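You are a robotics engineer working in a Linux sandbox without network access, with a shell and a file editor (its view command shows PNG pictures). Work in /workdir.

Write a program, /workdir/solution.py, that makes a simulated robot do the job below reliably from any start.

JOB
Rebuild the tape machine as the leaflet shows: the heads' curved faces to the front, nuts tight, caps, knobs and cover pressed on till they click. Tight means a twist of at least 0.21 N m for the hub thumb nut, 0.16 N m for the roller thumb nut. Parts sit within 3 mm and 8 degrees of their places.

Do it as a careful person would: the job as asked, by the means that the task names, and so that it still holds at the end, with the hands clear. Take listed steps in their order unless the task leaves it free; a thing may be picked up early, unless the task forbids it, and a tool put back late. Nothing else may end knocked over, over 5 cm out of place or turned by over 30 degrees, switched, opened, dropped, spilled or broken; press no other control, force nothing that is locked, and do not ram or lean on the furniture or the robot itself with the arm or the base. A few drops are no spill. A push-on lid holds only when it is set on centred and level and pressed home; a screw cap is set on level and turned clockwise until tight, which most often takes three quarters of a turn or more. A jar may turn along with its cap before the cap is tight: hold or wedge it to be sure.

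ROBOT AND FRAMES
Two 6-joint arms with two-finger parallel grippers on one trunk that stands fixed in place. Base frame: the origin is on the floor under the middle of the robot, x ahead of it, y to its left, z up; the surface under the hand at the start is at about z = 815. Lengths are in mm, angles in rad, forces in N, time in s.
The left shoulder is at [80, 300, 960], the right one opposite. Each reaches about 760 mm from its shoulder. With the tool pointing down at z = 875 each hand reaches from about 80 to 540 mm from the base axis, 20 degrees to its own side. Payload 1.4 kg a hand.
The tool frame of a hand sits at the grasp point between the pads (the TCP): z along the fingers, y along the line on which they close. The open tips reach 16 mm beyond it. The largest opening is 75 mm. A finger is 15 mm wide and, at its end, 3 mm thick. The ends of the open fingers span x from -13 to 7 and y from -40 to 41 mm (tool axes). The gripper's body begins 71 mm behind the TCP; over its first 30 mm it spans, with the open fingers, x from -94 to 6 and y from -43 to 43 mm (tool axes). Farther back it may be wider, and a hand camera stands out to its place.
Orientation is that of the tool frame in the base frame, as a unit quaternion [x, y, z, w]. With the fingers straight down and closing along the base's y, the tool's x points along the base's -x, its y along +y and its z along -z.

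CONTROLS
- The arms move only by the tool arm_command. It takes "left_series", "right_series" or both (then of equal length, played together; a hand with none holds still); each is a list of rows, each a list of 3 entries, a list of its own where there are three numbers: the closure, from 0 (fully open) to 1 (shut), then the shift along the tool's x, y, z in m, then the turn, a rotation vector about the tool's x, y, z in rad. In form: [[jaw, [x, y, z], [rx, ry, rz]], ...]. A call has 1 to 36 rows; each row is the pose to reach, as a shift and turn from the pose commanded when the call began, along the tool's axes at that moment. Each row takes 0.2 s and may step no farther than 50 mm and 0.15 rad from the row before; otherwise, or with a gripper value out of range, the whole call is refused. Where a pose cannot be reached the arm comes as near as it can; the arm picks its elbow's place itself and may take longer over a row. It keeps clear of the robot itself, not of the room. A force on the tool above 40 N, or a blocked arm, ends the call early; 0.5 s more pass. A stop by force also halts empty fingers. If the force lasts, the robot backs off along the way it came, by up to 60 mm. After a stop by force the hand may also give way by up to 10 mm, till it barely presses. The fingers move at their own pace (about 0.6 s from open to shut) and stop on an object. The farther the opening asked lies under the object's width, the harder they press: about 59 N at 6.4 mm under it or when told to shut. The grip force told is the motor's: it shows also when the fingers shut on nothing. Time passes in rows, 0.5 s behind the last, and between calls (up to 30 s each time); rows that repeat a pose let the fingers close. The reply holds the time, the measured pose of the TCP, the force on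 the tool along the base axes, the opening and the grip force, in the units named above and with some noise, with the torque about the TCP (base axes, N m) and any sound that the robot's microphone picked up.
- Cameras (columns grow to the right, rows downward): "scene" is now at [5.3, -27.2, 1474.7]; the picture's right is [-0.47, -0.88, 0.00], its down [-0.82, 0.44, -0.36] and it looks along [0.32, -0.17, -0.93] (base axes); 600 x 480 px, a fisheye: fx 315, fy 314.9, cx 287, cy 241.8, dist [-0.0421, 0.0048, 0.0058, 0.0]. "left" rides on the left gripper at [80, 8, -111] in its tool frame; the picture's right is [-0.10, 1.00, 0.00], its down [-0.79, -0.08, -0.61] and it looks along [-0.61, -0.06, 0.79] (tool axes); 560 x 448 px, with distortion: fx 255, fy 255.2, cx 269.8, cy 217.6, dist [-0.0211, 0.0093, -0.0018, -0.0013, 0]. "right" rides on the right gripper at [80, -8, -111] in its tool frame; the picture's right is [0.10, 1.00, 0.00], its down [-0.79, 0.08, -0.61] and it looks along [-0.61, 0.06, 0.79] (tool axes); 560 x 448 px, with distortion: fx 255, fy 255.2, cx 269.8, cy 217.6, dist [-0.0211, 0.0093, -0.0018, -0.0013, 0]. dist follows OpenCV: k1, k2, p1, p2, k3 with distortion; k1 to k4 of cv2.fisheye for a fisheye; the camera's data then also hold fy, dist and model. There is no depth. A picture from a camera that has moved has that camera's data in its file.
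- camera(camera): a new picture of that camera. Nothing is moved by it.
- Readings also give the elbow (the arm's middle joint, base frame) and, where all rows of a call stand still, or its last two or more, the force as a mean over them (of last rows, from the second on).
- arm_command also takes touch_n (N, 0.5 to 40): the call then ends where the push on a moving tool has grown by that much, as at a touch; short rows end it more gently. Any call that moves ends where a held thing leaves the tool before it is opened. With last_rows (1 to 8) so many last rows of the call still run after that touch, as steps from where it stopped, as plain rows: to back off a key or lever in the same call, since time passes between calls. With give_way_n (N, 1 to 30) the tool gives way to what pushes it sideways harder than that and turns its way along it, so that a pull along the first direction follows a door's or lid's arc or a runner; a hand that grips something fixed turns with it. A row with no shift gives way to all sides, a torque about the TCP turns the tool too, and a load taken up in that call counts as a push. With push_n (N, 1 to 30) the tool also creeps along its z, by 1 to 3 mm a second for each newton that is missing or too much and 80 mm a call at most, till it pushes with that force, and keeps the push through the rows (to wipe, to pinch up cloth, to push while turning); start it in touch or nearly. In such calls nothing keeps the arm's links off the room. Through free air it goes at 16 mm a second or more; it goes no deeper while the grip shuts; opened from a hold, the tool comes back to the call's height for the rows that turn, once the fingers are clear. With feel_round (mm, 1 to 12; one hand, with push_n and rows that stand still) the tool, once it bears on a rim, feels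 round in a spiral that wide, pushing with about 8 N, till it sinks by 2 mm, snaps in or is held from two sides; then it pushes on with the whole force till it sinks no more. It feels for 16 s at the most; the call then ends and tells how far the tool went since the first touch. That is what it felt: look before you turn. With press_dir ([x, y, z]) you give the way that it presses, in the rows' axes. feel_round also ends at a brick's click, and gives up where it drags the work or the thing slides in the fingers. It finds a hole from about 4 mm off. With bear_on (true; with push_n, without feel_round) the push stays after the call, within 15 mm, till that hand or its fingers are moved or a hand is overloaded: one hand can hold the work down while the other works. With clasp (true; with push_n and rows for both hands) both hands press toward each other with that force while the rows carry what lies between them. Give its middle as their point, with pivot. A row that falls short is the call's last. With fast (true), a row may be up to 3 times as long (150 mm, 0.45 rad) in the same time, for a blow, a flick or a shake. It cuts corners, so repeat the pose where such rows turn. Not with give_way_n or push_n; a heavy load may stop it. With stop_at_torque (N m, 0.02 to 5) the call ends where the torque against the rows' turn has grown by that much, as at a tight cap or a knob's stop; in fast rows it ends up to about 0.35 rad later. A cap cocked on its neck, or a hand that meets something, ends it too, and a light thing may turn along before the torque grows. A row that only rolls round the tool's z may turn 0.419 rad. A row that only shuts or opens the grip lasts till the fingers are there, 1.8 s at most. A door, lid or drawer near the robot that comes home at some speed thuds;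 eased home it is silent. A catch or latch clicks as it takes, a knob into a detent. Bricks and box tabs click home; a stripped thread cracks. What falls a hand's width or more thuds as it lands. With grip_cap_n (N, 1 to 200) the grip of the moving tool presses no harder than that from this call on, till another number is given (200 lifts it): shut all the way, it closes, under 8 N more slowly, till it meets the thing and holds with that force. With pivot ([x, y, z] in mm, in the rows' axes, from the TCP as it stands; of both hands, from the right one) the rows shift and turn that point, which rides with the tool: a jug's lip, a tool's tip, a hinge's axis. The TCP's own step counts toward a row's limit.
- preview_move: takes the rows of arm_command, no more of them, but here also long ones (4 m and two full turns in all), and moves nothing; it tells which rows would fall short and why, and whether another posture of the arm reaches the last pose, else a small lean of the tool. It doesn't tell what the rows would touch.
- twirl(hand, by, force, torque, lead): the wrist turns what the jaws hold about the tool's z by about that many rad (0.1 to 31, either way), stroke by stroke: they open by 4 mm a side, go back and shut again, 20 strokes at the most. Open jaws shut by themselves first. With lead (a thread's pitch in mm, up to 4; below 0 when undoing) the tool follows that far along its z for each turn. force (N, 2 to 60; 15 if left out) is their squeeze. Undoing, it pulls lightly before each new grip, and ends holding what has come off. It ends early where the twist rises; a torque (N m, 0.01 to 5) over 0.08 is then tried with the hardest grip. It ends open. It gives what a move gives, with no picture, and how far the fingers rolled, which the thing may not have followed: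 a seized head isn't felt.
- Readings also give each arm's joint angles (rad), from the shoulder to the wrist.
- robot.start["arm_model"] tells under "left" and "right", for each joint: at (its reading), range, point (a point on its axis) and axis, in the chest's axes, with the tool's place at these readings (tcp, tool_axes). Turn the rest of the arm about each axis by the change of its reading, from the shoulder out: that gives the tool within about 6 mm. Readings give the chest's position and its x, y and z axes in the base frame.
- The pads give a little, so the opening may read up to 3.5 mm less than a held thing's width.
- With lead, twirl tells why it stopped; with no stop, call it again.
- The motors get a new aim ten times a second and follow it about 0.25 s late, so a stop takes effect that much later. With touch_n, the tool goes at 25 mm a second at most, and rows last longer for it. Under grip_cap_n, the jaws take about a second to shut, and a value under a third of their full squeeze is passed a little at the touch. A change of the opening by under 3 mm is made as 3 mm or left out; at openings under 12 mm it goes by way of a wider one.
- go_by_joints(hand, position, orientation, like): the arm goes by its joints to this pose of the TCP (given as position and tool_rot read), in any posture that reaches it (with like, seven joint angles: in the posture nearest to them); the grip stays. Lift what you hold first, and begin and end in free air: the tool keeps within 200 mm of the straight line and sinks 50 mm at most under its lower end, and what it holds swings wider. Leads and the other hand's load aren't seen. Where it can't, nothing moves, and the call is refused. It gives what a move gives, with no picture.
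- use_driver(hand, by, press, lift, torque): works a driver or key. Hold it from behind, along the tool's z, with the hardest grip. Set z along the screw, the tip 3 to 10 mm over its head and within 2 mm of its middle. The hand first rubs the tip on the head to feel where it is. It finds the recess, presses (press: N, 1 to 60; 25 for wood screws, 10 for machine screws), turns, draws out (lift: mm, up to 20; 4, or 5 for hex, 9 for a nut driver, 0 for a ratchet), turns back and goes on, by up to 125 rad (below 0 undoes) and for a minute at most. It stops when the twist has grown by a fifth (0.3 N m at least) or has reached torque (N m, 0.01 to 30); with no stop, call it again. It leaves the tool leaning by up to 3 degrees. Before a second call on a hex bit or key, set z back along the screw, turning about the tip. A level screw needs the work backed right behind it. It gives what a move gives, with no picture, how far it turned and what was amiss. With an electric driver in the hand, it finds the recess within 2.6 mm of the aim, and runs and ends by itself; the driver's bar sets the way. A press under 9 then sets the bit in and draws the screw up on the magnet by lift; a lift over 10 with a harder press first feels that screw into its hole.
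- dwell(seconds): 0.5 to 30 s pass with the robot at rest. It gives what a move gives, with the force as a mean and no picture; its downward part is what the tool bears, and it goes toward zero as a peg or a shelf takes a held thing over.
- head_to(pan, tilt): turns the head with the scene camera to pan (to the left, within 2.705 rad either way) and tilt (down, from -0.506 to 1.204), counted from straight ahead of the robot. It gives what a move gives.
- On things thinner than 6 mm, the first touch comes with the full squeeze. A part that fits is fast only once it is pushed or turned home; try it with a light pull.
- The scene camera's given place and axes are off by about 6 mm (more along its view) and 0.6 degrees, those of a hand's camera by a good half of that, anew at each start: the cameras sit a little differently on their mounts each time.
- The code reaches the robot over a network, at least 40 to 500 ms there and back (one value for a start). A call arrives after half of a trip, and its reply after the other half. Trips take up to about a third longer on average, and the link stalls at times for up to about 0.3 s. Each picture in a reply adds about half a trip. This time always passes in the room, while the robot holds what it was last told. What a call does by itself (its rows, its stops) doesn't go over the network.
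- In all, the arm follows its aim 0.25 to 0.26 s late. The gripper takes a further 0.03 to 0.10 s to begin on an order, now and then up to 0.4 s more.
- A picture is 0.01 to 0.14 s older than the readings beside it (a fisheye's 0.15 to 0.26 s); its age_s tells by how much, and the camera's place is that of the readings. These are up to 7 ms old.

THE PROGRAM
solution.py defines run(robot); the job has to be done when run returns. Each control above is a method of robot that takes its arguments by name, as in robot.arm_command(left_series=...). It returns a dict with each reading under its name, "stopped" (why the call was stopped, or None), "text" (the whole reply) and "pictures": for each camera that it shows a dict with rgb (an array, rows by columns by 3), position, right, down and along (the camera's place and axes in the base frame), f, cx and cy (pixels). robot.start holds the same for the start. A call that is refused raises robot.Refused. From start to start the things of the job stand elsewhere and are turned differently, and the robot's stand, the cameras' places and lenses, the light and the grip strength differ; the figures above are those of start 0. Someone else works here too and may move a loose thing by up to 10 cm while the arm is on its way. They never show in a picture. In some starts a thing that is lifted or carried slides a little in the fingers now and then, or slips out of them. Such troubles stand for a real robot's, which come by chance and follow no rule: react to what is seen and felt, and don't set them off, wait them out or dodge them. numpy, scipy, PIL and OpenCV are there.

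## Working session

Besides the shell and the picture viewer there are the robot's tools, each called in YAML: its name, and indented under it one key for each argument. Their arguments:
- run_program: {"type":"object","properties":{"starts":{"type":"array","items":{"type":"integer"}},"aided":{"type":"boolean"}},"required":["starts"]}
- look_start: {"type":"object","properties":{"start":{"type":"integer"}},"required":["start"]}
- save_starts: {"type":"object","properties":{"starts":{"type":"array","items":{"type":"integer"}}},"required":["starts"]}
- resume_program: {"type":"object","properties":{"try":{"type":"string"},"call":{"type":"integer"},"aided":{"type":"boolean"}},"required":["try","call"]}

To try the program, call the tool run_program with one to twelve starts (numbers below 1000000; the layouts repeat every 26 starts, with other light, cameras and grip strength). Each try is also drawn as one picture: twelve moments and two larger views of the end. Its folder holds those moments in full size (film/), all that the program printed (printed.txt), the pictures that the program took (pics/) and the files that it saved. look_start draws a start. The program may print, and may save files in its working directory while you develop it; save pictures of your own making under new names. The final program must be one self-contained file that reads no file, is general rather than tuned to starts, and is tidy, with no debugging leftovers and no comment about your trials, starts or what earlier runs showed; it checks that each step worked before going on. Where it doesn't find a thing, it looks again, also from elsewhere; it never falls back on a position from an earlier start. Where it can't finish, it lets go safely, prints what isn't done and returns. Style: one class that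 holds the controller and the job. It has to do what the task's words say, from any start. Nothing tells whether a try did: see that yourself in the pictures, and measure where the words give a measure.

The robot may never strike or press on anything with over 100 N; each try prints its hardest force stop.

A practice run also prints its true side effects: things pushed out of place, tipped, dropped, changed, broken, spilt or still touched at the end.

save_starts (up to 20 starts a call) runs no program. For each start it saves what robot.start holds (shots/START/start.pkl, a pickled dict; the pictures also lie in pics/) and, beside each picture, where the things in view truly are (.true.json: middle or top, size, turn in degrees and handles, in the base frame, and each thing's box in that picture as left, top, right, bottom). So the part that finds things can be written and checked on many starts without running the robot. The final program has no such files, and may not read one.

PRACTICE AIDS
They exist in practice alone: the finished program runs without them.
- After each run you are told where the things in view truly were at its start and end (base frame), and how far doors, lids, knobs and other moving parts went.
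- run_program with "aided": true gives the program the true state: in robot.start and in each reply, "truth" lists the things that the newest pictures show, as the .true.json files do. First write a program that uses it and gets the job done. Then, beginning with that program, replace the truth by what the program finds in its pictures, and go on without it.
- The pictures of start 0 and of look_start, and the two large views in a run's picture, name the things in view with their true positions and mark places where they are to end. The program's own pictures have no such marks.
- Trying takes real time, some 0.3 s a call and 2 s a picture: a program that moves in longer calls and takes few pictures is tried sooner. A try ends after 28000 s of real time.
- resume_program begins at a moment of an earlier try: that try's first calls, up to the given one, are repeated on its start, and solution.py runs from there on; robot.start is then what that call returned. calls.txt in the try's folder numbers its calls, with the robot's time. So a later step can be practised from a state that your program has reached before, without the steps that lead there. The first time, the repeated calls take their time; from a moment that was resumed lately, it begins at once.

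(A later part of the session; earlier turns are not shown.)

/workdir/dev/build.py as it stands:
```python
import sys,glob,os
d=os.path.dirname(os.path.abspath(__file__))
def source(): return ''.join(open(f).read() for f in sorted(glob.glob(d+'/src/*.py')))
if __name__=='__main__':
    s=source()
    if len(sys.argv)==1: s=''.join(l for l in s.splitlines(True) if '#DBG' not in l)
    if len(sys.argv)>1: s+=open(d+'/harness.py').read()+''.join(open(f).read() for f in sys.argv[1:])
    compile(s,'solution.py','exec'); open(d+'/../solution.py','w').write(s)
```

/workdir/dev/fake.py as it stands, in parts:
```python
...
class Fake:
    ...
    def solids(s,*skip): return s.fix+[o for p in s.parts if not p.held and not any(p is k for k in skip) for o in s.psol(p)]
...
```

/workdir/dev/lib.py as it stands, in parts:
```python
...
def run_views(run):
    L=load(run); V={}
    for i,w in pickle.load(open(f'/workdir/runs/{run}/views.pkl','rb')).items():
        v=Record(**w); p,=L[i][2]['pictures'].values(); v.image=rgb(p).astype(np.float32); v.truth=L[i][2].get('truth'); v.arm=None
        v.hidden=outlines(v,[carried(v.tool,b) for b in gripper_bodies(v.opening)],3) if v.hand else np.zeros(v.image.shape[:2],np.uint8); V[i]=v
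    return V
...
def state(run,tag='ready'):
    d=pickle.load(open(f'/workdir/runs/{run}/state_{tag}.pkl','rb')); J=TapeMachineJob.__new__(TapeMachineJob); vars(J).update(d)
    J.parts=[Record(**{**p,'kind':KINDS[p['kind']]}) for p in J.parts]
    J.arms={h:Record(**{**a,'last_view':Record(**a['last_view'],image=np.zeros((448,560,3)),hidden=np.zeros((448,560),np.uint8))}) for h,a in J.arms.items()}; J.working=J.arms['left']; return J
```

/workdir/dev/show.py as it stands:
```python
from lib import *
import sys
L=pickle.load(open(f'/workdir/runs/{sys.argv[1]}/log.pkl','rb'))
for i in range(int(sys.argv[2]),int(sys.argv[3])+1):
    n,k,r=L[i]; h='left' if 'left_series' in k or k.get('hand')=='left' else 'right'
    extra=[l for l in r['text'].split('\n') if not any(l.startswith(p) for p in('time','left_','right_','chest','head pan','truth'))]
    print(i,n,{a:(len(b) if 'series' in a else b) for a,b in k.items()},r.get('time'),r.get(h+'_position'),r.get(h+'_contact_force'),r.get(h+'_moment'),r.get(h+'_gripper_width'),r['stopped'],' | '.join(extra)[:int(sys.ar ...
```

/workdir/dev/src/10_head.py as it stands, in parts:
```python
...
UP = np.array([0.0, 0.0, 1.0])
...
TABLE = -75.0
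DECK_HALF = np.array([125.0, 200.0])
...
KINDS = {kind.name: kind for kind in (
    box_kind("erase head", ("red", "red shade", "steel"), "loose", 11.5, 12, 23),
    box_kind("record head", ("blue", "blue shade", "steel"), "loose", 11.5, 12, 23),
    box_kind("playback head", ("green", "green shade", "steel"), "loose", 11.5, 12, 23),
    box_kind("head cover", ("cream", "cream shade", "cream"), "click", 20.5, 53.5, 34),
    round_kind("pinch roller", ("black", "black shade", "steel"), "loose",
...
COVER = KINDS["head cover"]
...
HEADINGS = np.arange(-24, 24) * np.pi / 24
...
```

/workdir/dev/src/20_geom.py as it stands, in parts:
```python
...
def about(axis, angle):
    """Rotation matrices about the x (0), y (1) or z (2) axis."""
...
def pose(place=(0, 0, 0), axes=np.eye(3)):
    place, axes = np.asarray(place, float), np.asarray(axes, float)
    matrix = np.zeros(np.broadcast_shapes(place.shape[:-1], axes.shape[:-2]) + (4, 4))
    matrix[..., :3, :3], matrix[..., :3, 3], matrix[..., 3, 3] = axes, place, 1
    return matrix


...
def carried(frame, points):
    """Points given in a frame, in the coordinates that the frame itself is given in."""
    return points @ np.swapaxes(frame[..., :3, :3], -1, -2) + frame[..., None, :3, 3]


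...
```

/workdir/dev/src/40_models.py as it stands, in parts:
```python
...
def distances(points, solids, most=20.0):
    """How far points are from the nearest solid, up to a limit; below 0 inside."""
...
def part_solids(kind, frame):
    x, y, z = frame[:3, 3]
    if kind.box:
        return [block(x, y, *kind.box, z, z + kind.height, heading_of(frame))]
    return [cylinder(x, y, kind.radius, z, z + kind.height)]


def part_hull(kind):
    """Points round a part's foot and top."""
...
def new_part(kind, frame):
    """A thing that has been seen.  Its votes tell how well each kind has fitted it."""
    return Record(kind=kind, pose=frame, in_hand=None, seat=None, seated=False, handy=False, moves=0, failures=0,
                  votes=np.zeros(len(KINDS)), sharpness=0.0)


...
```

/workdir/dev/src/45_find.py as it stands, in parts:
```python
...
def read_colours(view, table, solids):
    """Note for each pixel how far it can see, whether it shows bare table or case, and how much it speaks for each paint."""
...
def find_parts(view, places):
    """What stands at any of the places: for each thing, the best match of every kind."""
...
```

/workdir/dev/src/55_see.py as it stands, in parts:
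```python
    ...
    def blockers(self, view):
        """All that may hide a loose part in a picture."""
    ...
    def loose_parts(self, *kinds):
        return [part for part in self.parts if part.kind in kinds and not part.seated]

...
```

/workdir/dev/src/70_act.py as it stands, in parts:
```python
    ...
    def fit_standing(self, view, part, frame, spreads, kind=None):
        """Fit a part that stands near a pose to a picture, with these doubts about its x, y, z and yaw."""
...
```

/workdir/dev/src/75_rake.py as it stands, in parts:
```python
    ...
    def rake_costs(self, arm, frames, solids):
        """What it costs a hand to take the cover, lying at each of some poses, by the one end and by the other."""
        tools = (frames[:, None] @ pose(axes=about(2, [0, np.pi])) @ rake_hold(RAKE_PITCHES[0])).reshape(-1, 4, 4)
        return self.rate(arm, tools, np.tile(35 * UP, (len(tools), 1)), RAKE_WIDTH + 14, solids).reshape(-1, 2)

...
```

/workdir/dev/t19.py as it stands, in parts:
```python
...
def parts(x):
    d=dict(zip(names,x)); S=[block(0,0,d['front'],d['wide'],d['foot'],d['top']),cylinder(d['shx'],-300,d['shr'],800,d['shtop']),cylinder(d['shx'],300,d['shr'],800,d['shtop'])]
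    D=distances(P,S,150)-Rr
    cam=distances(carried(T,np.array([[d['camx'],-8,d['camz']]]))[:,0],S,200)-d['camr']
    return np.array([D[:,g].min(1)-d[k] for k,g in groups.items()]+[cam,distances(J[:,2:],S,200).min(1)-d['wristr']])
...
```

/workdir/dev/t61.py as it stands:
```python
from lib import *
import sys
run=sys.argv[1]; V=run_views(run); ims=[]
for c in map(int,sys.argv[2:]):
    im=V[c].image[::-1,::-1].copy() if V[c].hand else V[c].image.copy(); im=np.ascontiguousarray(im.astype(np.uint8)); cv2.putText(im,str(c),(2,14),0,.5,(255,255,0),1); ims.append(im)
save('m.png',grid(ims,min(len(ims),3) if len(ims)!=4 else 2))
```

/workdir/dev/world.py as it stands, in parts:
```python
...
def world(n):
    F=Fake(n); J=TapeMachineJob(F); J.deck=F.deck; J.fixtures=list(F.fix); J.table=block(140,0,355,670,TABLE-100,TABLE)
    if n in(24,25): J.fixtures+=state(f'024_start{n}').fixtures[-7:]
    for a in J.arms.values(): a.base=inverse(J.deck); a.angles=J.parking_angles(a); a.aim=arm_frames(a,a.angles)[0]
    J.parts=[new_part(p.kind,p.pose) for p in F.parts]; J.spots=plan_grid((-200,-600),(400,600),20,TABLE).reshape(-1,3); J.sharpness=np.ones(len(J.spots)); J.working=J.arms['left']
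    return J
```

```bash
cd /workdir/dev; cat > t70.py <<'E'
from lib import *
import sys
for n in (1,6,9,10,17,19,23,25):
    J=state(f'026_start{n}') if os.path.exists(f'../runs/026_start{n}/state_ready.pkl') else None
    if J: print(n,np.array(J.table).round(2),'deck',J.deck[:3,3].round())
for n in (10,17):
    V=run_views(f'026_start{n}'); print(n,[(i,v.hand) for i,v in V.items()][:26])
E
OMP_NUM_THREADS=1 python3 t70.py; cat harness.py | head -70
```

```text
1 [ 135.79   -4.77    0.    356.79  671.14    0.   -175.    -75.  ] deck [ 463. -286.  815.]
10 [ 132.5     2.5     1.57  667.5   357.5     0.   -175.    -75.  ] deck [384.  73. 815.]
17 [ 135.      2.5     1.57  667.5   355.      0.   -175.    -75.  ] deck [479. 128. 815.]
19 [ 135.      5.      1.57  670.    355.      0.   -175.    -75.  ] deck [486. 223. 815.]
23 [ 135.      2.5     1.57  667.5   355.      0.   -175.    -75.  ] deck [523.  73. 815.]
25 [ 135.     2.5    0.   360.   667.5    0.  -175.   -75. ] deck [374. 118. 815.]
10 [(5, None), (8, None), (11, None), (14, None), (16, 'left'), (18, 'left'), (20, 'left'), (23, 'right'), (25, 'right'), (27, 'right'), (29, 'right'), (34, 'left'), (45, 'right'), (47, 'right'), (50, 'left'), (53, 'right'), (55, 'right'), (58, 'left'), (61, 'right'), (64, 'right'), (67, 'right'), (75, None)]
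17 [(5, None), (8, None), (11, None), (14, None), (16, 'left'), (18, 'left'), (20, 'left'), (23, 'right'), (25, 'right'), (27, 'right'), (31, 'left'), (33, 'left'), (35, 'left'), (39, 'left'), (45, 'left'), (47, 'left'), (51, 'right'), (53, 'right'), (55, 'right'), (57, 'right'), (59, 'right'), (63, 'left'), (67, 'right'), (70, 'left'), (74, 'right'), (77, 'right')]

# ===== practice harness (not part of the final program) =====
import pickle, time, traceback
np.set_printoptions(precision=2, suppress=True, linewidth=200)
LIMIT=1900
class TimeUp(BaseException): pass
class Logged:
    def __init__(s, robot):
        s.r, s.start, s.Refused, s.log, s.t = robot, robot.start, robot.Refused, [], 0
        s.real={}; s.t0=time.time(); s.add('start', {}, robot.start)
    def add(s, n, k, r):
        r = dict(r); r['pictures'] = {c: {**p, 'rgb': None} for c, p in r.get('pictures', {}).items()}
        s.t = r.get('time', s.t); s.last = r
        s.log.append((n, k, r))
    def __getattr__(s, n):
        def f(**k):
            t=time.time(); r = getattr(s.r, n)(**k); s.real[n]=s.real.get(n,0)+time.time()-t; s.add(n, k, r)
            if s.t>LIMIT: raise TimeUp()
            return r
        return f
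    def save(s):
        pickle.dump(s.log, open('log.pkl', 'wb')); pickle.dump(_views, open('views.pkl', 'wb'))
_out = []; _views = {}
def _recorded(method):
    def f(J, *a, **k):
        v = method(J, *a, **k); arm = v.arm; v.call = len(J.robot.log) - 1
        _views[v.call] = dict({k: x for k, x in vars(v).items() if k not in ('image', 'hidden', 'arm', 'fit', 'tones')}, hand=arm and arm.hand,
            opening=arm and arm.opening, load=arm and arm.load and (arm.load.kind.name, arm.load.in_hand), deck=J.deck,
            parts=[(p.kind.name, p.pose.copy(), p.seated) for p in J.parts if p.in_hand is None and p.kind])
        return v
    return f
TapeMachineJob.look = _recorded(TapeMachineJob.look)
TapeMachineJob.look_with_head = _recorded(TapeMachineJob.look_with_head)
def dump(J,tag):
    plain=lambda r:{k:v for k,v in vars(r).items()}
    d={k:v for k,v in vars(J).items() if k in('fixtures','table','deck','spots','sharpness')}
    d['parts']=[{**plain(p),'kind':p.kind.name} for p in J.parts]
    d['arms']={h:{**plain(a),'load':None,'viewpoints':None,'last_view':{k:v for k,v in vars(a.last_view).items() if k in('focal','centre','fisheye','distortion','pose')}} for h,a in J.arms.items()}
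    pickle.dump(d,open(f'state_{tag}.pkl','wb'))
def say(*a):
    _out.append(' '.join(str(x) for x in a))
def run(robot):
    lg = Logged(robot)
    try:
        experiment(lg)
    except TimeUp: say('TIME UP'); print('time up')
    except Exception:
        say(traceback.format_exc()); print(traceback.format_exc()[-400:])
    finally:
        say('REAL',round(time.time()-lg.t0),{k:round(v) for k,v in lg.real.items()},'cpu',round(time.process_time()),'sim',lg.t); lg.save(); open('out.txt', 'w').write('\n'.join(_out) + '\n')
```

```bash
cd /workdir/dev; OMP_NUM_THREADS=1 python3 t61.py 026_start17 47 51 14 25; cp m.png m1.png; OMP_NUM_THREADS=1 python3 t61.py 026_start10 29 14 61 27
```

```text
(no output)
```

View /workdir/dev/m1.png

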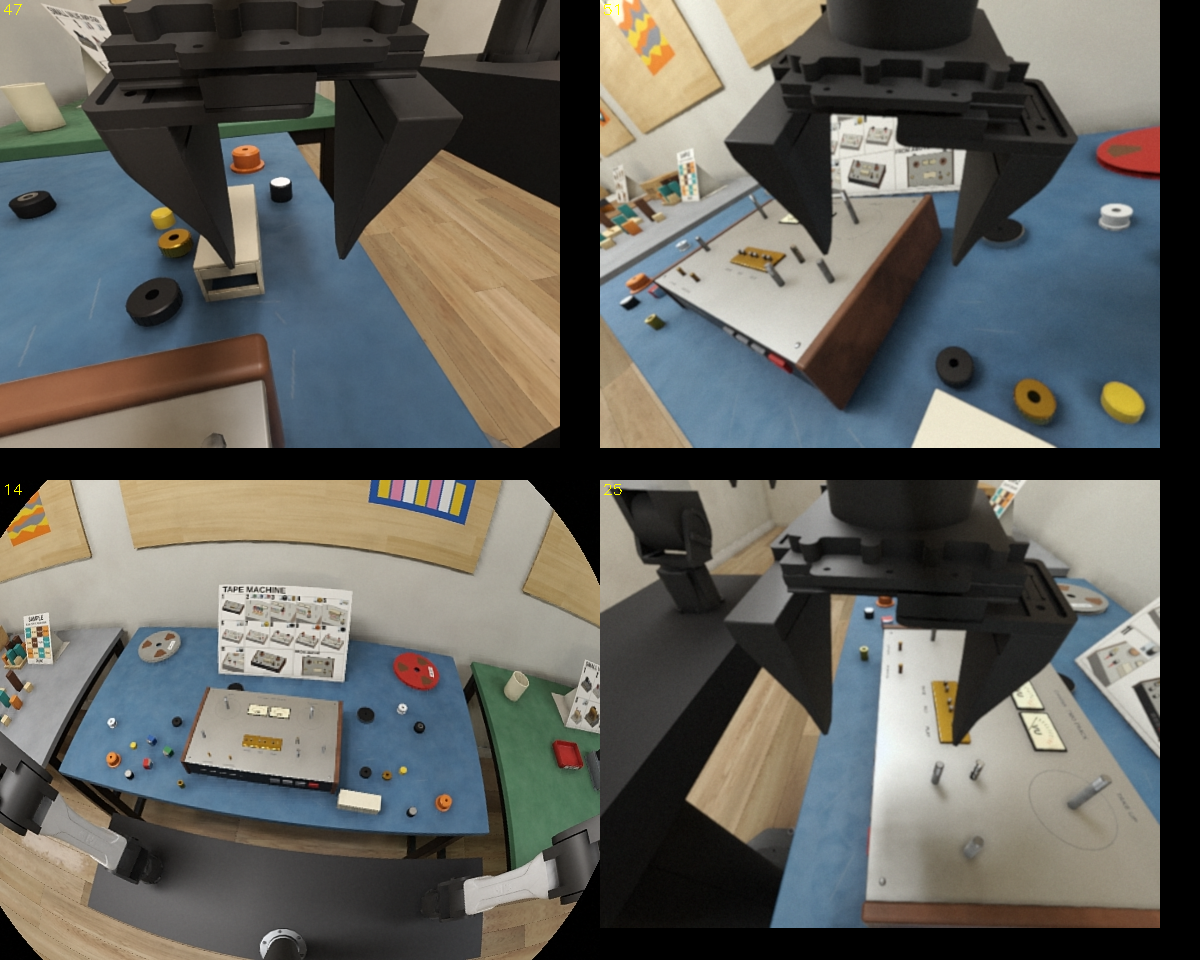

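View /workdir/dev/m.png

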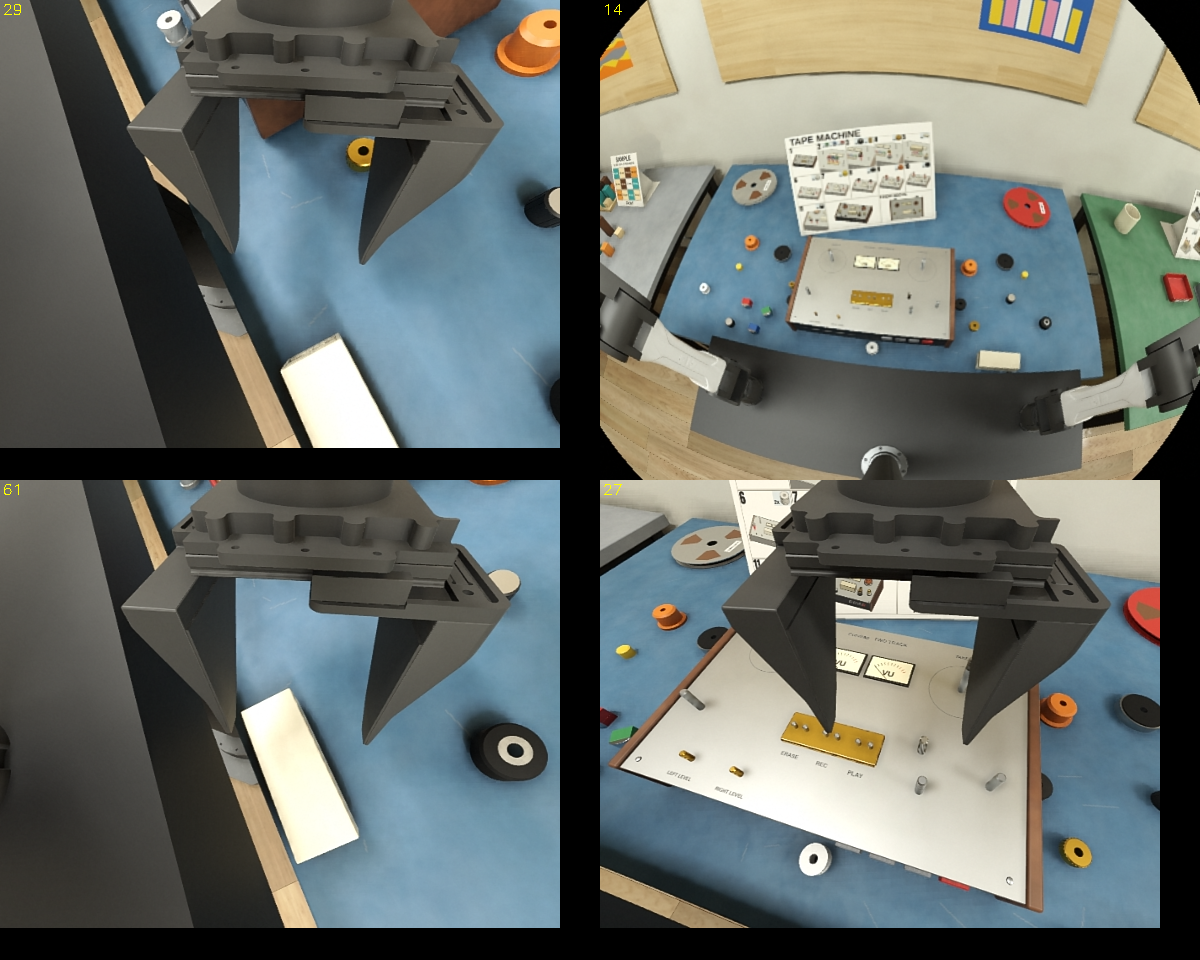

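```bash
cd /workdir/dev; cat >> lib.py <<'E'
def job_at(run,v,tag='ready'):
    J=state(run,tag); J.parts=[]
    for n,F,s in v.parts:
        p=new_part(KINDS[n],F); p.seated=s; p.sharpness=0.4; J.parts.append(p)
    J.blockers=lambda view:[s for s in J.fixtures if s[7]>TABLE]+[s for p in J.parts if p.pose[2,3]>TABLE+30 for s in part_solids(p.kind,p.pose)]
    return J
E
cat > t71.py <<'E'
from lib import *
import sys
run=sys.argv[1]; V=run_views(run); name=sys.argv[2]
for c in map(int,sys.argv[3:]):
    v=V[c]; J=job_at(run,v)
    print(c,v.hand,v.located,getattr(v,'doubt',np.zeros(1)).round(1),'before',[p.pose[:2,3].round() for p in J.parts if p.kind.name==name],'truth',[(np.array(t['centre'][:2])-v.deck[:2,3]).round() for t in (v.truth or []) if t['name']==name])
    ok=read_colours(v,J.table,J.blockers(v))
    if not ok: print('  unreadable'); continue
    for ms in find_parts(v,J.spots):
        b=max(ms,key=lambda m:m.score); print('   ',b.kind.name,b.pose[:2,3].round(),round(b.score),round(b.shown),round(b.whole),round(J.fit_standing(v,None,b.pose,(3,3,1,.15),b.kind).share,2))
E
OMP_NUM_THREADS=1 python3 t71.py 026_start17 'head cover' 47 51 53; python3 show.py 026_start17 46 52 | cut -c1-220; grep -n "def new_part" -A8 src/*.py
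```

```text
47 left False [4.2 3.1 3.4] before [array([-141., -263.])] truth []
    hub adaptor [-127. -561.] 7370 1200 1200 0.66
    pinch roller [ 134. -481.] 4943 926 926 0.97
    head cover [-100. -367.] 8254 3012 4633 0.28
    level knob [-163. -442.] 3197 595 595 0.58
    head cover [ -81. -317.] 5351 4328 5075 0.28
    roller cap [ -31. -412.] 2100 333 361 0.87
51 right True [0.2 0.3 0.4] before [] truth []
    reel table [ 142. -276.] 5304 1260 2024 0.87
    guide roller [ 180. -398.] 4704 723 723 0.82
    hub adaptor [-132.  453.] 3449 1192 1192 0.43
    head cover [-104. -325.] 13521 2053 4654 1.0
    level knob [-165.  373.] 2344 570 570 0.76
    hub thumb nut [ -57. -278.] 3592 755 755 1.0
    roller thumb nut [ -59. -338.] 2411 533 533 0.88
    guide roller [ -3. 527.] 1979 661 661 0.67
    roller cap [ -38. -386.] 2097 358 358 1.0
    capstan sleeve [-162.  206.] 1325 397 397 0.43
    erase head [ 255. -433.] 140 225 225 0.42
53 right True [0.2 0.1 0.3] before [] truth []
    head cover [-104. -327.] 11939 1823 4373 1.0
    guide roller [ -5. 518.] 2686 680 680 0.66
    roller thumb nut [ -60. -338.] 2337 528 534 0.79
    hub thumb nut [ -57. -279.] 3759 749 749 1.0
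    guide roller [ 178. -400.] 1950 317 734 0.6
    roller cap [-72. 396.] 1382 302 354 0.34
    capstan sleeve [-164.  206.] 1316 396 396 0.94
    hub adaptor [-129.  445.] 1250 365 1237 0.6
46 arm_command {'left_series': 16} 161.7 [329.0, -141.9, 812.5] [1.3, -0.9, 0.9] [0.05, 0.0, 0.04] 54.6 None left joints allow a turn about the tool's z of: [1.396, -2.793]
47 camera {'camera': 'left'} None None None None None None taken
48 arm_command {'left_series': 25} 183.5 [137.2, 559.5, 1003.2] [-2.0, -4.8, -2.5] [0.02, -0.08, -0.06] 54.6 None left joints allow a turn about the tool's z of: [2.094, -2.094]
49 arm_command {'left_series': 3} 185.1 [91.5, 548.4, 994.5] [0.4, 2.3, 0.6] [-0.09, 0.0, -0.05] 54.6 None left joints allow a turn about the tool's z of: [2.094, -2.094]
50 arm_command {'right_series': 16} 189.3 [411.0, -147.8, 897.6] [1.0, 0.2, 0.7] [0.01, 0.02, -0.02] 75.0 None right joints allow a turn about the tool's z of: [2.094, -2.094]
51 camera {'camera': 'right'} None None None None None None taken
52 arm_command {'right_series': 5} 194.1 [431.1, -90.9, 909.3] [2.4, -0.7, -0.3] [0.05, -0.01, 0.08] 75.0 None right joints allow a turn about the tool's z of: [1.745, -2.443]
src/40_models.py:83:def new_part(kind, frame):
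src/40_models.py-84-    """A thing that has been seen.  Its votes tell how well each kind has fitted it."""
src/40_models.py-85-    return Record(kind=kind, pose=frame, in_hand=None, seat=None, seated=False, handy=False, moves=0, failures=0,
src/40_models.py-86-                  votes=np.zeros(len(KINDS)), sharpness=0.0)
src/40_models.py-87-
src/40_models.py-88-
src/40_models.py-89-def head_front(across):
src/40_models.py-90-    """The x of a head's curved face."""
src/40_models.py-91-    return -11.5 + 6 * np.abs(across / 11.5) ** 2.4
```

```bash
cd /workdir/dev; cat src/50_class.py
```

```text
class TapeMachineJob:
    """The controller of both arms and the job they do."""

    def __init__(self, robot):
        self.robot = robot
        self.arms = {hand: self.describe_arm(hand) for hand in HANDS}
        self.parts = []
        self.fixtures = machine_solids() + [block(0, 0, 2000, 2000, TABLE - 100, TABLE)]
        self.table = self.fixtures[-1]
        self.deck = self.working = self.spots = self.sharpness = None
        self.clicked = False
        self.note_readings(robot.start)
        for arm in self.arms.values():
            arm.aim = arm.told = arm.reading

    # ------------------------------------------------------------------------------------------------------ readings

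    def describe_arm(self, hand):
        start = self.robot.start
        model = start["arm_model"][hand]
        used = [0, 1, 3, 4, 5, 6]
        points = np.array(model["point"])[used] + start["chest position"]
        axes = unit(np.array(model["axis"])[used])
        tool = pose(np.add(model["tcp"], start["chest position"]),
                    Rotation.from_matrix(np.transpose(model["tool_axes"])).as_matrix())
        wrist = points[4] + axes[4] * ((points[5] - points[4]) @ axes[4])
        arm = Record(hand=hand, side=1 if hand == "left" else -1, foot=np.r_[points[0, :2], points[1, 2]],
                     shoulder=np.linalg.norm((points[1] - points[0])[:2]),
                     links=np.linalg.norm(np.diff([*points[1:4], wrist], axis=0), axis=1),
                     hand_offset=(tool[:3, 3] - wrist) @ tool[:3, :3], mount=from_twist(CAMERA_MOUNTS[hand]),
                     base=pose((0, 0, -PANEL_HEIGHT)), errors=0 * ARM_ERRORS, spread=np.diag(ARM_ERRORS ** 2),
                     sightings=[], finger_sightings=[], offset=np.eye(4), jaw=FULL_OPENING, load=None, width=0.0,
                     rows=[], bias=np.eye(4), fell_short=False, viewpoints=None, last_view=None)
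        senses = np.sign([axes[0, 2], 1, 1, 1, axes[4] @ np.cross(axes[3], points[3] - wrist), -axes[5] @ tool[:3, 2]])
        ends = np.array(model["range"])[used].T - np.array(model["at"])[used]
        arm.limits = np.sort(arm_angles(arm, tool) + senses * ends, axis=0)
        arm.limits[0, 2] = STRAIGHTEST_ELBOW
        return arm

    def note_readings(self, reply):
        for hand, arm in self.arms.items():
            arm.reading = pose(reply[hand + "_position"], Rotation.from_quat(reply[hand + "_tool_rot"]).as_matrix())
            arm.angles = arm_angles(arm, arm.reading)
            arm.opening = reply[hand + "_gripper_width"]
            arm.force, arm.moment = np.array(reply[hand + "_contact_force"]), np.array(reply[hand + "_moment"])
        self.clicked |= any(sound in reply["text"].partition("heard")[2] for sound in ("snap", "click"))
        return reply

    @staticmethod
    def tool(arm):
        return arm.offset @ true_tool(arm, arm.angles)

    @staticmethod
    def aimed(arm):
        """Where the tool would truly be if the arm stood just as it was last told."""
        return true_tool(arm, arm_angles(arm, arm.aim))

    @staticmethod
    def relaxed(arm):
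        """The pose to ask for to take all strain off the arm."""
        return true_tool(arm, arm.angles)

    def distance_to(self, arm, goal):
        return np.linalg.norm((goal - self.tool(arm))[:3, 3])

    def held_pose(self, arm):
        return self.tool(arm) @ arm.load.in_hand

    @staticmethod
    def load_points(arm):
        return arm.load and carried(arm.load.in_hand, part_hull(arm.load.kind))

    # -------------------------------------------------------------------------------------------------------- motion

    def send(self, arm, aims, wait=True, may_stop=False, **options):
        """Play poses of the base frame, one a row.  Without wait they are kept back, to go out with the next ones.

        Returns whether the robot stopped short of their end.
        """
        arm.rows += [(float(1 - arm.jaw / FULL_OPENING), aim) for aim in aims]
        arm.aim = aims[-1]
        while wait and arm.rows:
            twists = to_twist(inverse(arm.told) @ np.array([aim for _, aim in arm.rows[:36]]))
            count = np.argmax(np.r_[np.linalg.norm(twists[:, 3:], axis=1), np.inf] > 2.95)
            rows, arm.rows = arm.rows[:count], arm.rows[count:]
            series = [[jaw, (twist[:3] / 1000).tolist(), twist[3:].tolist()] for (jaw, _), twist in zip(rows, twists)]
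            try:
                reply = self.note_readings(self.robot.arm_command(**{arm.hand + "_series": series}, **options))
            except self.robot.Refused as refusal:
                arm.rows, arm.aim = [], arm.told
                raise Trouble(f"a move was refused: {refusal}")
            arm.told = rows[-1][1]
            arm.fell_short |= "out of reach" in reply["text"]
            if "out of reach" in reply["text"]: say('  SHORT',reply["text"].partition("the arm can:")[2].split('\n')[0]) #DBG
            if reply["stopped"]:
                arm.rows, arm.aim, arm.told = [], arm.reading, arm.reading
                if may_stop:
                    return True
                raise Trouble(reply["stopped"])
        return False

    def follow(self, arm, path, pace=45.0, ending=(), **options):
        """Run through joint angles, given close together, at up to pace mm a row, easing in and out.

        The ending holds joint angles for rows that follow as they are.
        """
        aims = np.concatenate([[arm.aim], arm_frames(arm, within_reach(arm, path))[0]])
        steps = to_twist(inverse(aims[:-1]) @ aims[1:])
        costs = np.maximum(np.linalg.norm(steps[:, :3], axis=1) / pace,
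                           np.linalg.norm(steps[:, 3:], axis=1) / np.minimum(0.4 if options.get("fast") else 0.14, pace / 200))
        covered = np.r_[0, np.cumsum(costs + 1e-9)]
        speeds = np.r_[0.5, np.ones(max(0, int(np.ceil(covered[-1] - 1.35)))), 0.6, 0.25]
        marks = np.interp(np.cumsum(speeds) / speeds.sum() * covered[-1], covered, np.arange(len(covered)))
        index = np.minimum(marks.astype(int), len(steps) - 1)
        rows = aims[index] @ from_twist(steps[index] * (marks - index)[:, None])
        return self.send(arm, np.concatenate([rows, arm_frames(arm, within_reach(arm, np.reshape(ending, (-1, 6))))[0]]), **options)

    def move_straight(self, arm, goal, pace=25.0, shake=False, **options):
        """With shake, a dying shake at the end frees the joints from their friction."""
        path = angles_for(arm, between(self.aimed(arm), goal, np.linspace(0.1, 1, 10)))
        ending = path[-1] + np.outer([1.5, 1.5, -1.1, -1.1, 0.8, 0.8, -0.5, -0.5, 0.25, 0], DITHER) if shake else ()
        return self.follow(arm, path, pace, ending, **options)

    def note_bias(self, arm):
        """Note by how much the arm's aim lies off its tool, while that stands in free air."""
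        arm.bias = self.aimed(arm) @ inverse(self.tool(arm))

    def shift(self, arm, goal, pace=12.0, **options):
        """Move by as much as the tool truly is from a goal."""
        self.note_bias(arm)
        return self.move_straight(arm, arm.bias @ goal, pace, **options)

    def settle(self, arm, goal, tolerance):
        """Bring the tool to a pose in free air, exactly above all in x and y."""
        for attempt in range(4):
            miss = (goal - self.tool(arm))[:3, 3]
            say('    settle',miss) #DBG
            if np.hypot(*miss[:2]) < tolerance and abs(miss[2]) < 4 or attempt == 3:
                return
            self.shift(arm, between(self.tool(arm), goal, 0.8 if attempt else 1.0), shake=True)

    def set_jaw(self, arm, opening, **options):
        arm.jaw = float(np.clip(opening, 0, FULL_OPENING))
        return self.send(arm, np.array([arm.aim] * 2), **options)

    @staticmethod
    def parking_angles(arm):
        return arm_angles(arm, pose(arm.foot + about(2, 1.45 * arm.side) @ (250, 0, 35), tool_axes(1.45 * arm.side, 0)))

    # ------------------------------------------------------------------------------------------ pictures, calibration

    def take_picture(self, camera):
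        picture = self.robot.camera(camera=camera)["pictures"][camera]
        axes = Rotation.from_matrix(np.transpose([picture["right"], picture["down"], picture["along"]])).as_matrix()
        image = np.asarray(picture["rgb"], np.float32)
        return Record(image=image, told=pose(picture["position"], axes), hidden=np.zeros(image.shape[:2], np.uint8),
                      focal=np.array([picture["f"], picture.get("fy", picture["f"])]),
                      centre=np.array([picture["cx"], picture["cy"]]), fisheye=picture.get("model") == "fisheye",
                      distortion=np.array(picture.get("dist", np.zeros(5)), float), located=False, doubt=np.full(3, 10.0), arm=None)

    @staticmethod
    def camera_pose(arm, angles, errors):
        return true_tool(arm, angles, errors) @ true_mount(arm, errors[..., 16:22])

    def camera_slopes(self, arm, angles):
        """The camera's poses at these readings, and how each moves with each of the arm's errors."""
        nudges = np.vstack([0 * ARM_ERRORS, np.diag(ARM_ERRORS * 1e-3)])
        poses = self.camera_pose(arm, angles[:, None], arm.errors + nudges)
        slopes = to_twist(inverse(poses[:, :1]) @ poses[:, 1:]) / (ARM_ERRORS * 1e-3)[:, None]
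        return poses[:, 0], np.swapaxes(slopes, 1, 2)

    @staticmethod
    def play_spread(slopes):
        by_play = slopes[..., 6:12] * JOINT_PLAY
        return by_play @ np.swapaxes(by_play, -1, -2) + np.diag([0.2] * 3 + [0.0007] * 3) ** 2

    def calibrate(self, arm):
        """Fit the arm's errors to all the camera poses that the deck has shown."""
        angles, seen, spreads = (np.reshape([sighting[i] for sighting in arm.sightings], (-1, *shape))
                                 for i, shape in enumerate([(6,), (4, 4), (6, 6)]))
        for _ in range(3):
            poses, slopes = self.camera_slopes(arm, angles)
            misses = to_twist(inverse(poses) @ seen)
            weights = np.linalg.inv(spreads + self.play_spread(slopes))
            weights /= 1 + (np.einsum("ni,nij,nj->n", misses, weights, misses) * (len(angles) > 6) / 40)[:, None, None]
            information = np.diag(ARM_ERRORS ** -2.0) + np.einsum("nia,nij,njb->ab", slopes, weights, slopes)
            pull = np.einsum("nia,nij,nj->a", slopes, weights, misses) - arm.errors / ARM_ERRORS ** 2
            if arm.finger_sightings:
                mounts, spreads_of_mounts = zip(*arm.finger_sightings)
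                weight = np.linalg.inv(np.mean(spreads_of_mounts, 0) + np.diag([0.3] * 3 + [0.002] * 3) ** 2)
                information[16:22, 16:22] += weight
                pull[16:22] += weight @ (np.median(mounts, 0) - arm.errors[16:22])
            arm.spread = np.linalg.inv(information)
            arm.errors = arm.errors + arm.spread @ pull

    def locate(self, view, spread):
        """Correct a view's pose by the deck's edges.  Returns the fit, or None where too little of the deck shows."""
        def deck_for(twist):
            return view.pose @ inverse(from_twist(twist)) @ inverse(view.pose)

        edges, fit = deck_edges(view.pose[:3, 3]), None
        edges = edges[unblocked(edges[:, :3], view.pose[:3, 3], self.solids(fixed=False), 2)]
        if np.sqrt(np.trace(spread[3:, 3:])) + np.sqrt(np.trace(spread[:3, :3])) / 400 < 0.03:
            fit = fit_edges(view, lambda eye: edges, deck_for, spread * 4)
        if fit is None or fit.seen > 60 and fit.share < 0.6:
            wider = spread + np.diag([2.5] * 3 + [0.006] * 3) ** 2
            fit = fit_edges(view, lambda eye: edges, deck_for, wider * 4, search_edges(view, edges, deck_for, wider))
        fit = fit if fit.hits >= 50 and fit.share >= 0.6 else None
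        if fit:
            view.pose = view.pose @ from_twist(fit.values)
        ahead = view.pose[:3, :3] @ np.c_[np.eye(3), np.cross(np.eye(3), 140 * UP).T]
        view.doubt = np.sqrt(np.diag(ahead @ (fit.spread if fit else spread * 4) @ ahead.T))
        view.located = bool(fit) and (view.fisheye or view.doubt.max() < 0.8)
        return fit

    def sight_fingers(self, arm, view):
        """Learn from the fingers' outlines how the camera sits on its hand."""
        view.pose = np.eye(4)
        edges = finger_edges(arm.opening)
        fit = fit_edges(view, lambda eye: edges, lambda errors: inverse(true_mount(arm, errors)),
                        np.diag(ARM_ERRORS[16:22] * 1.3) ** 2, arm.errors[16:22], reaches=(14, 10, 6, 4, 2, 2))
        if fit.share > 0.7:
            arm.finger_sightings.append((fit.values, fit.spread))
            self.calibrate(arm)

    def look(self, arm):
        """A picture from a hand, with the camera's and the tool's true poses."""
        view = self.take_picture(arm.hand)
        angles = arm_angles(arm, view.told @ inverse(arm.mount))
        if arm.load is None and arm.opening > 30 and len(arm.finger_sightings) < 5:
            self.sight_fingers(arm, view)
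        (camera,), (slopes,) = self.camera_slopes(arm, angles[None])
        view.arm, view.pose, view.tool = arm, arm.offset @ camera, arm.offset @ true_tool(arm, angles)
        view.hidden = outlines(view, [carried(view.tool, body) for body in gripper_bodies(arm.opening)], 3)
        if arm.load:
            hull = carried(view.tool @ arm.load.in_hand, part_hull(arm.load.kind))
            view.hidden |= outlines(view, [np.vstack([hull, hull - 6 * UP])], 6)
        expected = view.pose
        fit = self.locate(view, slopes @ arm.spread @ slopes.T + self.play_spread(slopes))
        if fit:
            view.tool = view.pose @ inverse(expected) @ view.tool
            arm.sightings.append((angles, view.pose, np.linalg.inv(fit.information + np.diag([1e-3] * 3 + [10] * 3))))
            self.calibrate(arm)
        view.angles, view.fit, arm.offset, arm.last_view = angles, fit, view.tool @ inverse(true_tool(arm, angles)), view
        return view

    def look_with_head(self, pan, tilt):
        self.note_readings(self.robot.head_to(pan=float(pan), tilt=float(tilt)))
        self.note_readings(self.robot.dwell(seconds=0.5))
        view = self.take_picture("scene")
        view.pose = view.told if self.deck is None else inverse(self.deck) @ view.told
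        return view

    def find_deck(self):
        """Look about for the machine and make its frame the frame of all work."""
        pattern = np.full((76, 116, 3), (55, 100, 140), np.float32)
        for colour, x, y, deep, wide in (((130, 80, 55), 0, 0, 125, 200), ((170, 168, 155), 0, 0, 125, 188),
                                         ((170, 125, 25), -40, 0, 17, 50), ((235, 230, 190), 60, 0, 15, 55)):
            pattern[round(38 + (x - deep) / 4):round(38 + (x + deep) / 4),
                    round(58 + (y - wide) / 4):round(58 + (y + wide) / 4)] = colour
        for pan, tilt in ((0, 0.95), (0.5, 0.95), (-0.5, 0.95), (0, 0.6)):
            view = self.look_with_head(pan, tilt)
            grid, matches = plan_grid((0, -800), (1000, 800), 4, PANEL_HEIGHT), []
            for turn in np.arange(-0.6, 0.61, 0.04):
                points = grid @ about(2, turn).T
                match = cv2.matchTemplate(sample(view.image, project(view, points)), pattern, cv2.TM_CCOEFF_NORMED)
                row, column = np.unravel_index(np.argmax(match), match.shape)
                matches.append((match.max(), pose(points[row + 38, column + 58], about(2, turn))))
            view.pose = inverse(max(matches, key=lambda match: match[0])[1]) @ view.told
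            if self.locate(view, np.diag([8] * 3 + [0.015] * 3) ** 2):
                deck = view.told @ inverse(view.pose)
                self.deck = pose((*deck[:2, 3], PANEL_HEIGHT), about(2, heading_of(deck)))
                for arm in self.arms.values():
                    arm.base = inverse(self.deck)
                base = inverse(self.deck)
                self.fixtures.append(block(*base[:2, 3], 163, 420, 778 - PANEL_HEIGHT, 855 - PANEL_HEIGHT, heading_of(base)))
                return view
        raise Trouble("the tape machine was not found")
```

```bash
cd /workdir/dev; sed -n 1,82p src/40_models.py; grep -n "def rake_hold" -B1 -A32 src/40_models.py; grep -n "def holds" -A32 src/40_models.py; cat world.py
```

```text
# ------------------------------------------------------------------------------------------------------------ solids
# A solid is an upright box with rounded corners: x, y, yaw, half depth, half width, corner radius, foot, top.

def block(x, y, deep, wide, foot, top, yaw=0.0):
    return [x, y, yaw, deep, wide, 0, foot, top]


def cylinder(x, y, radius, foot, top):
    return [x, y, 0, 0, 0, radius, foot, top]


def distances(points, solids, most=20.0):
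    """How far points are from the nearest solid, up to a limit; below 0 inside."""
    x, y, z = points.reshape(-1, 3).T.copy()
    nearest = np.full(len(x), float(most))
    for cx, cy, yaw, deep, wide, radius, foot, top in solids:
        reach = np.hypot(deep, wide) + radius + most
        near = np.flatnonzero((z < top + most) & (np.abs(x - cx) < reach) & (np.abs(y - cy) < reach))
        if len(near):
            dx, dy = x[near] - cx, y[near] - cy
            along = np.abs(dx * np.cos(yaw) + dy * np.sin(yaw)) - deep
            across = np.abs(dy * np.cos(yaw) - dx * np.sin(yaw)) - wide
            gap = corner_distance(corner_distance(along, across) - radius, np.maximum(foot - z[near], z[near] - top))
            nearest[near] = np.minimum(nearest[near], gap)
    return nearest.reshape(points.shape[:-1])


def corner_distance(first, second):
    return np.hypot(np.maximum(first, 0), np.maximum(second, 0)) + np.minimum(np.maximum(first, second), 0)


def first_hits(origins, directions, solids, margin=0.0):
    """How far rays run before they enter one of the solids, each taken as a box."""
    origins, directions = np.broadcast_arrays(origins, directions)
    nearest = np.full(origins.shape[:-1], np.inf)
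    for x, y, yaw, deep, wide, radius, foot, top in solids:
        axes, half = about(2, yaw), np.array([deep + 0.9 * radius, wide + 0.9 * radius, (top - foot) / 2]) + margin
        pace = 1 / (directions @ axes + 1e-12)
        middle, spread = (((x, y, (foot + top) / 2) - origins) @ axes) * pace, half * np.abs(pace)
        enter, leave = (middle - spread).max(-1), (middle + spread).min(-1)
        nearest = np.where((enter < leave) & (leave > 0), np.minimum(nearest, enter), nearest)
    return nearest


def unblocked(points, eye, solids, margin=0.5, slack=3.0):
    """Whether points are seen from a place.  What lies within the slack in front of a point doesn't count."""
    return first_hits(eye, unit(points - eye), solids, margin) > np.linalg.norm(points - eye, axis=-1) - slack


def machine_solids():
    """The case, its keys, the head plate, the meters, the tabs that fix it to the table, and the posts."""
    return ([block(0, 0, 125, 200, TABLE, 1), block(-126, -93, 5, 63, -36, -24), block(-40, 0, 17, 50, 0, 4),
             block(60, 0, 17.5, 57.5, 0, 4)] + [block(130, y, 11, 16, TABLE, TABLE + 4) for y in (120, -120)]
            + [cylinder(*place, radius, 0, height) for places, radius, height in POSTS for place in places])


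def part_solids(kind, frame):
    x, y, z = frame[:3, 3]
    if kind.box:
        return [block(x, y, *kind.box, z, z + kind.height, heading_of(frame))]
    return [cylinder(x, y, kind.radius, z, z + kind.height)]


def part_hull(kind):
    """Points round a part's foot and top."""
    if kind.box:
        steps = np.linspace(-1, 1, 11)
        rim = np.vstack([vectors(*pair, 0) for s in (1, -1) for pair in ((steps, s), (s, steps))]) * (*kind.box, 0)
    else:
        rim = circle(20) * kind.radius
    return np.vstack([rim, rim + kind.height * UP])


# ------------------------------------------------------------------------------------------------------------- parts

def swollen(frame, kind, share):
    """A part's pose, with its size changed about its middle: outlines never show a size quite truly."""
    share = np.asarray(share)[..., None]
    return frame @ pose(-share * UP * kind.height / 2, (1 + share[..., None]) * np.eye(3))


208-
209:def rake_hold(pitch):
210-    """The tool's pose on the head cover when that is held by one end, to serve as a rake."""
211-    return pose((0, 35, 24), tool_axes(np.pi / 2, pitch)) @ pose(-PAD)
212-
213-
214-def rake_stances(kind):
215-    """Poses of the cover, hanging just over the table, whose lower end pushes along x at the origin; and their costs."""
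216-    quarter, tilt, lean, aside = (a.ravel() for a in np.meshgrid(
217-        np.arange(4) * np.pi / 2, np.arange(-3, 5) * 0.11, np.arange(-3, 4) * 0.12, (0, 6, -6, 12, -12)))
218-    frames = pose(axes=about(2, quarter) @ about(1, lean) @ about(0, np.pi / 2 + tilt))
219-    points = carried(frames, vectors(*np.meshgrid(np.linspace(-1, 1, 7) * COVER.box[0], np.arange(7) * 5 - COVER.box[1],
220-                                                  np.linspace(0, COVER.height, 7))).reshape(-1, 3))
221-    lowest = points[..., 2].min(1)
222-    heights = points[..., 2] - lowest[:, None] + RAKE_GAP
223-    front, low = np.where(heights < kind.height + 3, points[..., 0], -np.inf).max(1), heights < 11
224-    left, right = (np.where(low, side * points[..., 1], -np.inf).max(1) for side in (1, -1))
225-    overhang, margin = front - np.where(low, points[..., 0], -np.inf).max(1), (left + right) / 2 - np.abs(aside)
226-    costs = (tilt / 0.3) ** 2 + (lean / 0.3) ** 2 + (overhang / 5) ** 2 + (np.maximum(17 - margin, 0) / 7) ** 2
227-    return (pose(vectors(-front, aside + (right - left) / 2, RAKE_GAP - lowest)) @ frames)[margin > 4], costs[margin > 4]
228-
229-
230-def entry_height(seat):
231-    """How far above its seat a part's foot comes clear of what it is set over."""
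232-    if np.abs(seat[:2, 3] - (-40, 0)).max() < 1 and seat[2, 3] == 0:
233-        return 28.0
234-    return max(height for places, _, height in POSTS for place in places if np.hypot(*(seat[:2, 3] - place)) < 8) - seat[2, 3]
235-
236-
237-def top_level(touches):
238-    """The height of the touches that have not sunk in."""
239-    heights = np.array(touches)[:, 2]
240-    return np.median(heights[heights > heights.max() - SUNK_IN])
241-
192:def holds(kind, heading, pitch, style):
193-    """Tool poses in a part's frame, their ways out, the widths gripped, and whether both pads get hold of it."""
194-    width, lean = grip_width(kind, heading), abs(style.lean)
195-    lowest = kind.floor + 2 + (style.spare / 2 + 2.5) * np.sin(lean)
196-    highest = kind.height - (5 + width * np.sin(lean)) / np.cos(lean)
197-    usual = max(3.0, kind.height - 18.0)
198-    tips = np.maximum(highest if style.shallow else np.minimum(usual - width * np.sin(lean), highest), lowest)
199-    leaning = about(2, heading) @ about(0, style.lean)
200-    above_tips = FINGER_TIP * np.cos(pitch) + np.maximum(FINGER_FLAT * np.sin(pitch), FINGER[0, 1] * np.sin(pitch))
201-    place = vectors(style.shift * (3 + 0.35 * kind.radius) - 1 - 7 * pitch, (tips + kind.height) / 2 * np.sin(style.lean),
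202-                    width / 2 * np.sin(lean) + tips * np.cos(lean) + above_tips)
203-    out = vectors(-style.slant * np.tan(pitch), 0, 1) * (kind.height + 12 - tips)[..., None]
204-    place, out = ((leaning @ vector[..., None])[..., 0] for vector in (place, out))
205-    return (pose(place, leaning @ about(1, np.pi - pitch)), out,
206-            width * np.cos(lean) + (kind.height - tips) * np.sin(lean), highest >= lowest)
207-
208-
209-def rake_hold(pitch):
210-    """The tool's pose on the head cover when that is held by one end, to serve as a rake."""
211-    return pose((0, 35, 24), tool_axes(np.pi / 2, pitch)) @ pose(-PAD)
212-
213-
214-def rake_stances(kind):
215-    """Poses of the cover, hanging just over the table, whose lower end pushes along x at the origin; and their costs."""
216-    quarter, tilt, lean, aside = (a.ravel() for a in np.meshgrid(
217-        np.arange(4) * np.pi / 2, np.arange(-3, 5) * 0.11, np.arange(-3, 4) * 0.12, (0, 6, -6, 12, -12)))
218-    frames = pose(axes=about(2, quarter) @ about(1, lean) @ about(0, np.pi / 2 + tilt))
219-    points = carried(frames, vectors(*np.meshgrid(np.linspace(-1, 1, 7) * COVER.box[0], np.arange(7) * 5 - COVER.box[1],
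220-                                                  np.linspace(0, COVER.height, 7))).reshape(-1, 3))
221-    lowest = points[..., 2].min(1)
222-    heights = points[..., 2] - lowest[:, None] + RAKE_GAP
223-    front, low = np.where(heights < kind.height + 3, points[..., 0], -np.inf).max(1), heights < 11
224-    left, right = (np.where(low, side * points[..., 1], -np.inf).max(1) for side in (1, -1))
"""a job that knows the true layout, without any robot motion"""
import fake,lib
from fake import *
lib.say=fake.say=lambda *a:None
def world(n):
    F=Fake(n); J=TapeMachineJob(F); J.deck=F.deck; J.fixtures=list(F.fix); J.table=block(140,0,355,670,TABLE-100,TABLE)
    if n in(24,25): J.fixtures+=state(f'024_start{n}').fixtures[-7:]
    for a in J.arms.values(): a.base=inverse(J.deck); a.angles=J.parking_angles(a); a.aim=arm_frames(a,a.angles)[0]
    J.parts=[new_part(p.kind,p.pose) for p in F.parts]; J.spots=plan_grid((-200,-600),(400,600),20,TABLE).reshape(-1,3); J.sharpness=np.ones(len(J.spots)); J.working=J.arms['left']
    return J
```

```bash
cd /workdir/dev; cat > t72.py <<'E'
from world import *
import sys,time
for n in map(int,sys.argv[1:]):
    J=world(n); c=J.loose_parts(COVER)[0]; solids=J.solids(without=c)
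    print('layout',n,'feet',[carried(a.base,a.foot[None])[0][:2].round() for a in J.arms.values()])
    xs=np.arange(160,-201,-30); ys=np.arange(560,-561,-30)
    for x in xs:
        row=''
        for y in ys:
            z=0 if abs(x)<110 and abs(y)<185 else TABLE
            fr=pose((x,y,z),about(2,HEADINGS[:24:2])); h=carried(fr,part_hull(COVER))
            ok=distances(h+2.5*UP,[s for s in solids if s[7]>z+2]).min(1)>8
            if z==0: ok&=(np.abs(h[...,:2])<DECK_HALF-(0,13)).all((1,2))
            if not ok.any(): row+=' .'; continue
            l,r=(J.rake_costs(a,fr[ok],solids).min() for a in J.arms.values())
            row+=' '+('B' if l<6 and r<6 else 'L' if l<6 else 'R' if r<6 else 'l' if l<12 else 'r' if r<12 else '-')
        print(f'{x:5d}',row)
E
OMP_NUM_THREADS=1 python3 t72.py 6 9 23 2>&1 | cut -c1-90
```

```text
layout 6 feet [array([-315.,  275.]), array([-315., -325.])]
  160  L L L L L L L L . . - L . . . . . . - - - . . . . R R R - . . . . - - R R R
  130  L L L L L . . . . . . . . . . . . . . . . . . . . . . R R R R R R R R R R R
  100  L L L L - . . . . . . . . . . . . . . . . . . R . . . - R R R R R R R R R R
   70  L L L l - . . . . . . - . . . - . . . . . . . R - . . - . . . R R R R R R R
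   40  . . . - L L L - L L - - . . . B . . . . . . R L - . . - . . . - R R R R R R
   10  . . . . L L L L L - - . . . L B L - - - - R R B . . . - - . . . R R R R R R
  -20  . . . L L L L L L L . . . . - B R . . . . . . - L . . . R R . . r R R R R R
  -50  - L L L L . L L L L . . . . . . . . . . . . . R - . . . . . . - R R R R R R
  -80  L L L L L L . . L . . . . . . R . . . . . - . - . . . . . R . . . R R R R R
 -110  L L L L L L . . . . . . . . . . . . . . . . . . . . . . . R . . . . . . . .
 -140  L L L L L L - . . . . . . . . . . . . . . . . . . . . . R R R . . . . . . .
 -170  L L L L L L L - - - - . . . . . - - - - - - - - - - - - - - . . . . . . . R
 -200  L L L L L . . . . . . . . . . . . . . . . . . . . . . . . . . . . . . . R R
layout 9 feet [array([-465.,  325.]), array([-465., -275.])]
  160  - - - - - - - - - - . . - . . . . . . . . . . . . - - - - - - - - - - - - -
  130  - - - - L - . - . . . . . . . . . . . . . . . . . . . R R - - R R - - - - -
  100  - L L L - - L - . . . . . . . . . . . . . . . - . . . - R - - R R R . - R -
   70  L L L L - l L L - . . . . . . - . . . . . . . R - . . - R - R R - . . . - R
   40  L L L L L L l . . - . . . . . L . . . . . . R - - . . - - - - R R . . . - R
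   10  . . . L L L . . . - - - . . L L B - - - - R R R . . . . . - R - R - . R - R
  -20  . . . - L L . . . - - . . . - L R . . . . . . - - . . . . . . . R R R R R R
  -50  . . . L L L L L L . . . . . . . . . . . . . . R - . . . . . . . . R R R R R
  -80  - . . L L L L - . . . . . . . - . . . . . R . R . . . . . . . . . - - - . .
 -110  L L L L L . - - . . . . . . . . . . . . . . . . . . . . R R R R R R R . . .
 -140  L L L L L L L . L . . . . . . . . . . . . . . . . . . R R R R R R R R R . .
 -170  L L L L L . - L L L . . . . . . - - - - - - - R R R R R R R R R R R R R R R
 -200  L L L L L L L L L L L L L L L - B B B B R R R R R R R R R R R R R R R R R R
layout 23 feet [array([-465.,  225.]), array([-465., -375.])]
  160  - - - - - - - - - - - - - . . . . . . . . . . . . - - - - R - - - - . . . -
  130  - - - - - - - L L - . - . . . . . . . . . . . . . . . . . . - r R - R - - -
  100  - - - L l L L L L - . - . . . . . . . . . . . - . . . . . . - R R R R R R R
   70  - - L L L L L L . . . - . . . - . . . . . . . - - . . . . . R R R R R R R R
   40  L L L L L L L . . . . - . . . L . . . . . . - - - . . . . . . . R . . . R R
   10  L L L L L L - . . . - - . . - L L - - - - B B R . . . - - . . . . . . . - R
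  -20  L L L L L L L - . . . . . . - - - . . . . . . - - . . - - . . . R - R R R R
  -50  L L L L L L L - . . . . . . . . . . . . . . . - - . . - - . . . . R R R R R
  -80  L L L L L . L - - . . . . . . - . . . . . - . L . . . - - . - . R R R R R R
 -110  L L L L L . - L . - . . . . . . . . . . . . . . . . . L B R R R . . . R R R
 -140  L L L L - - . . - . . . . . . . . . . . . . . . . . . B B R R - . . . . R R
 -170  L L L L L L L . . . . . . . . . . . . . - - - - R R R R R R R R . . . - R R
 -200  L L L L L L L L . . L . . . . . . . - - B B B B R R R R R R R R R R R R R R
```

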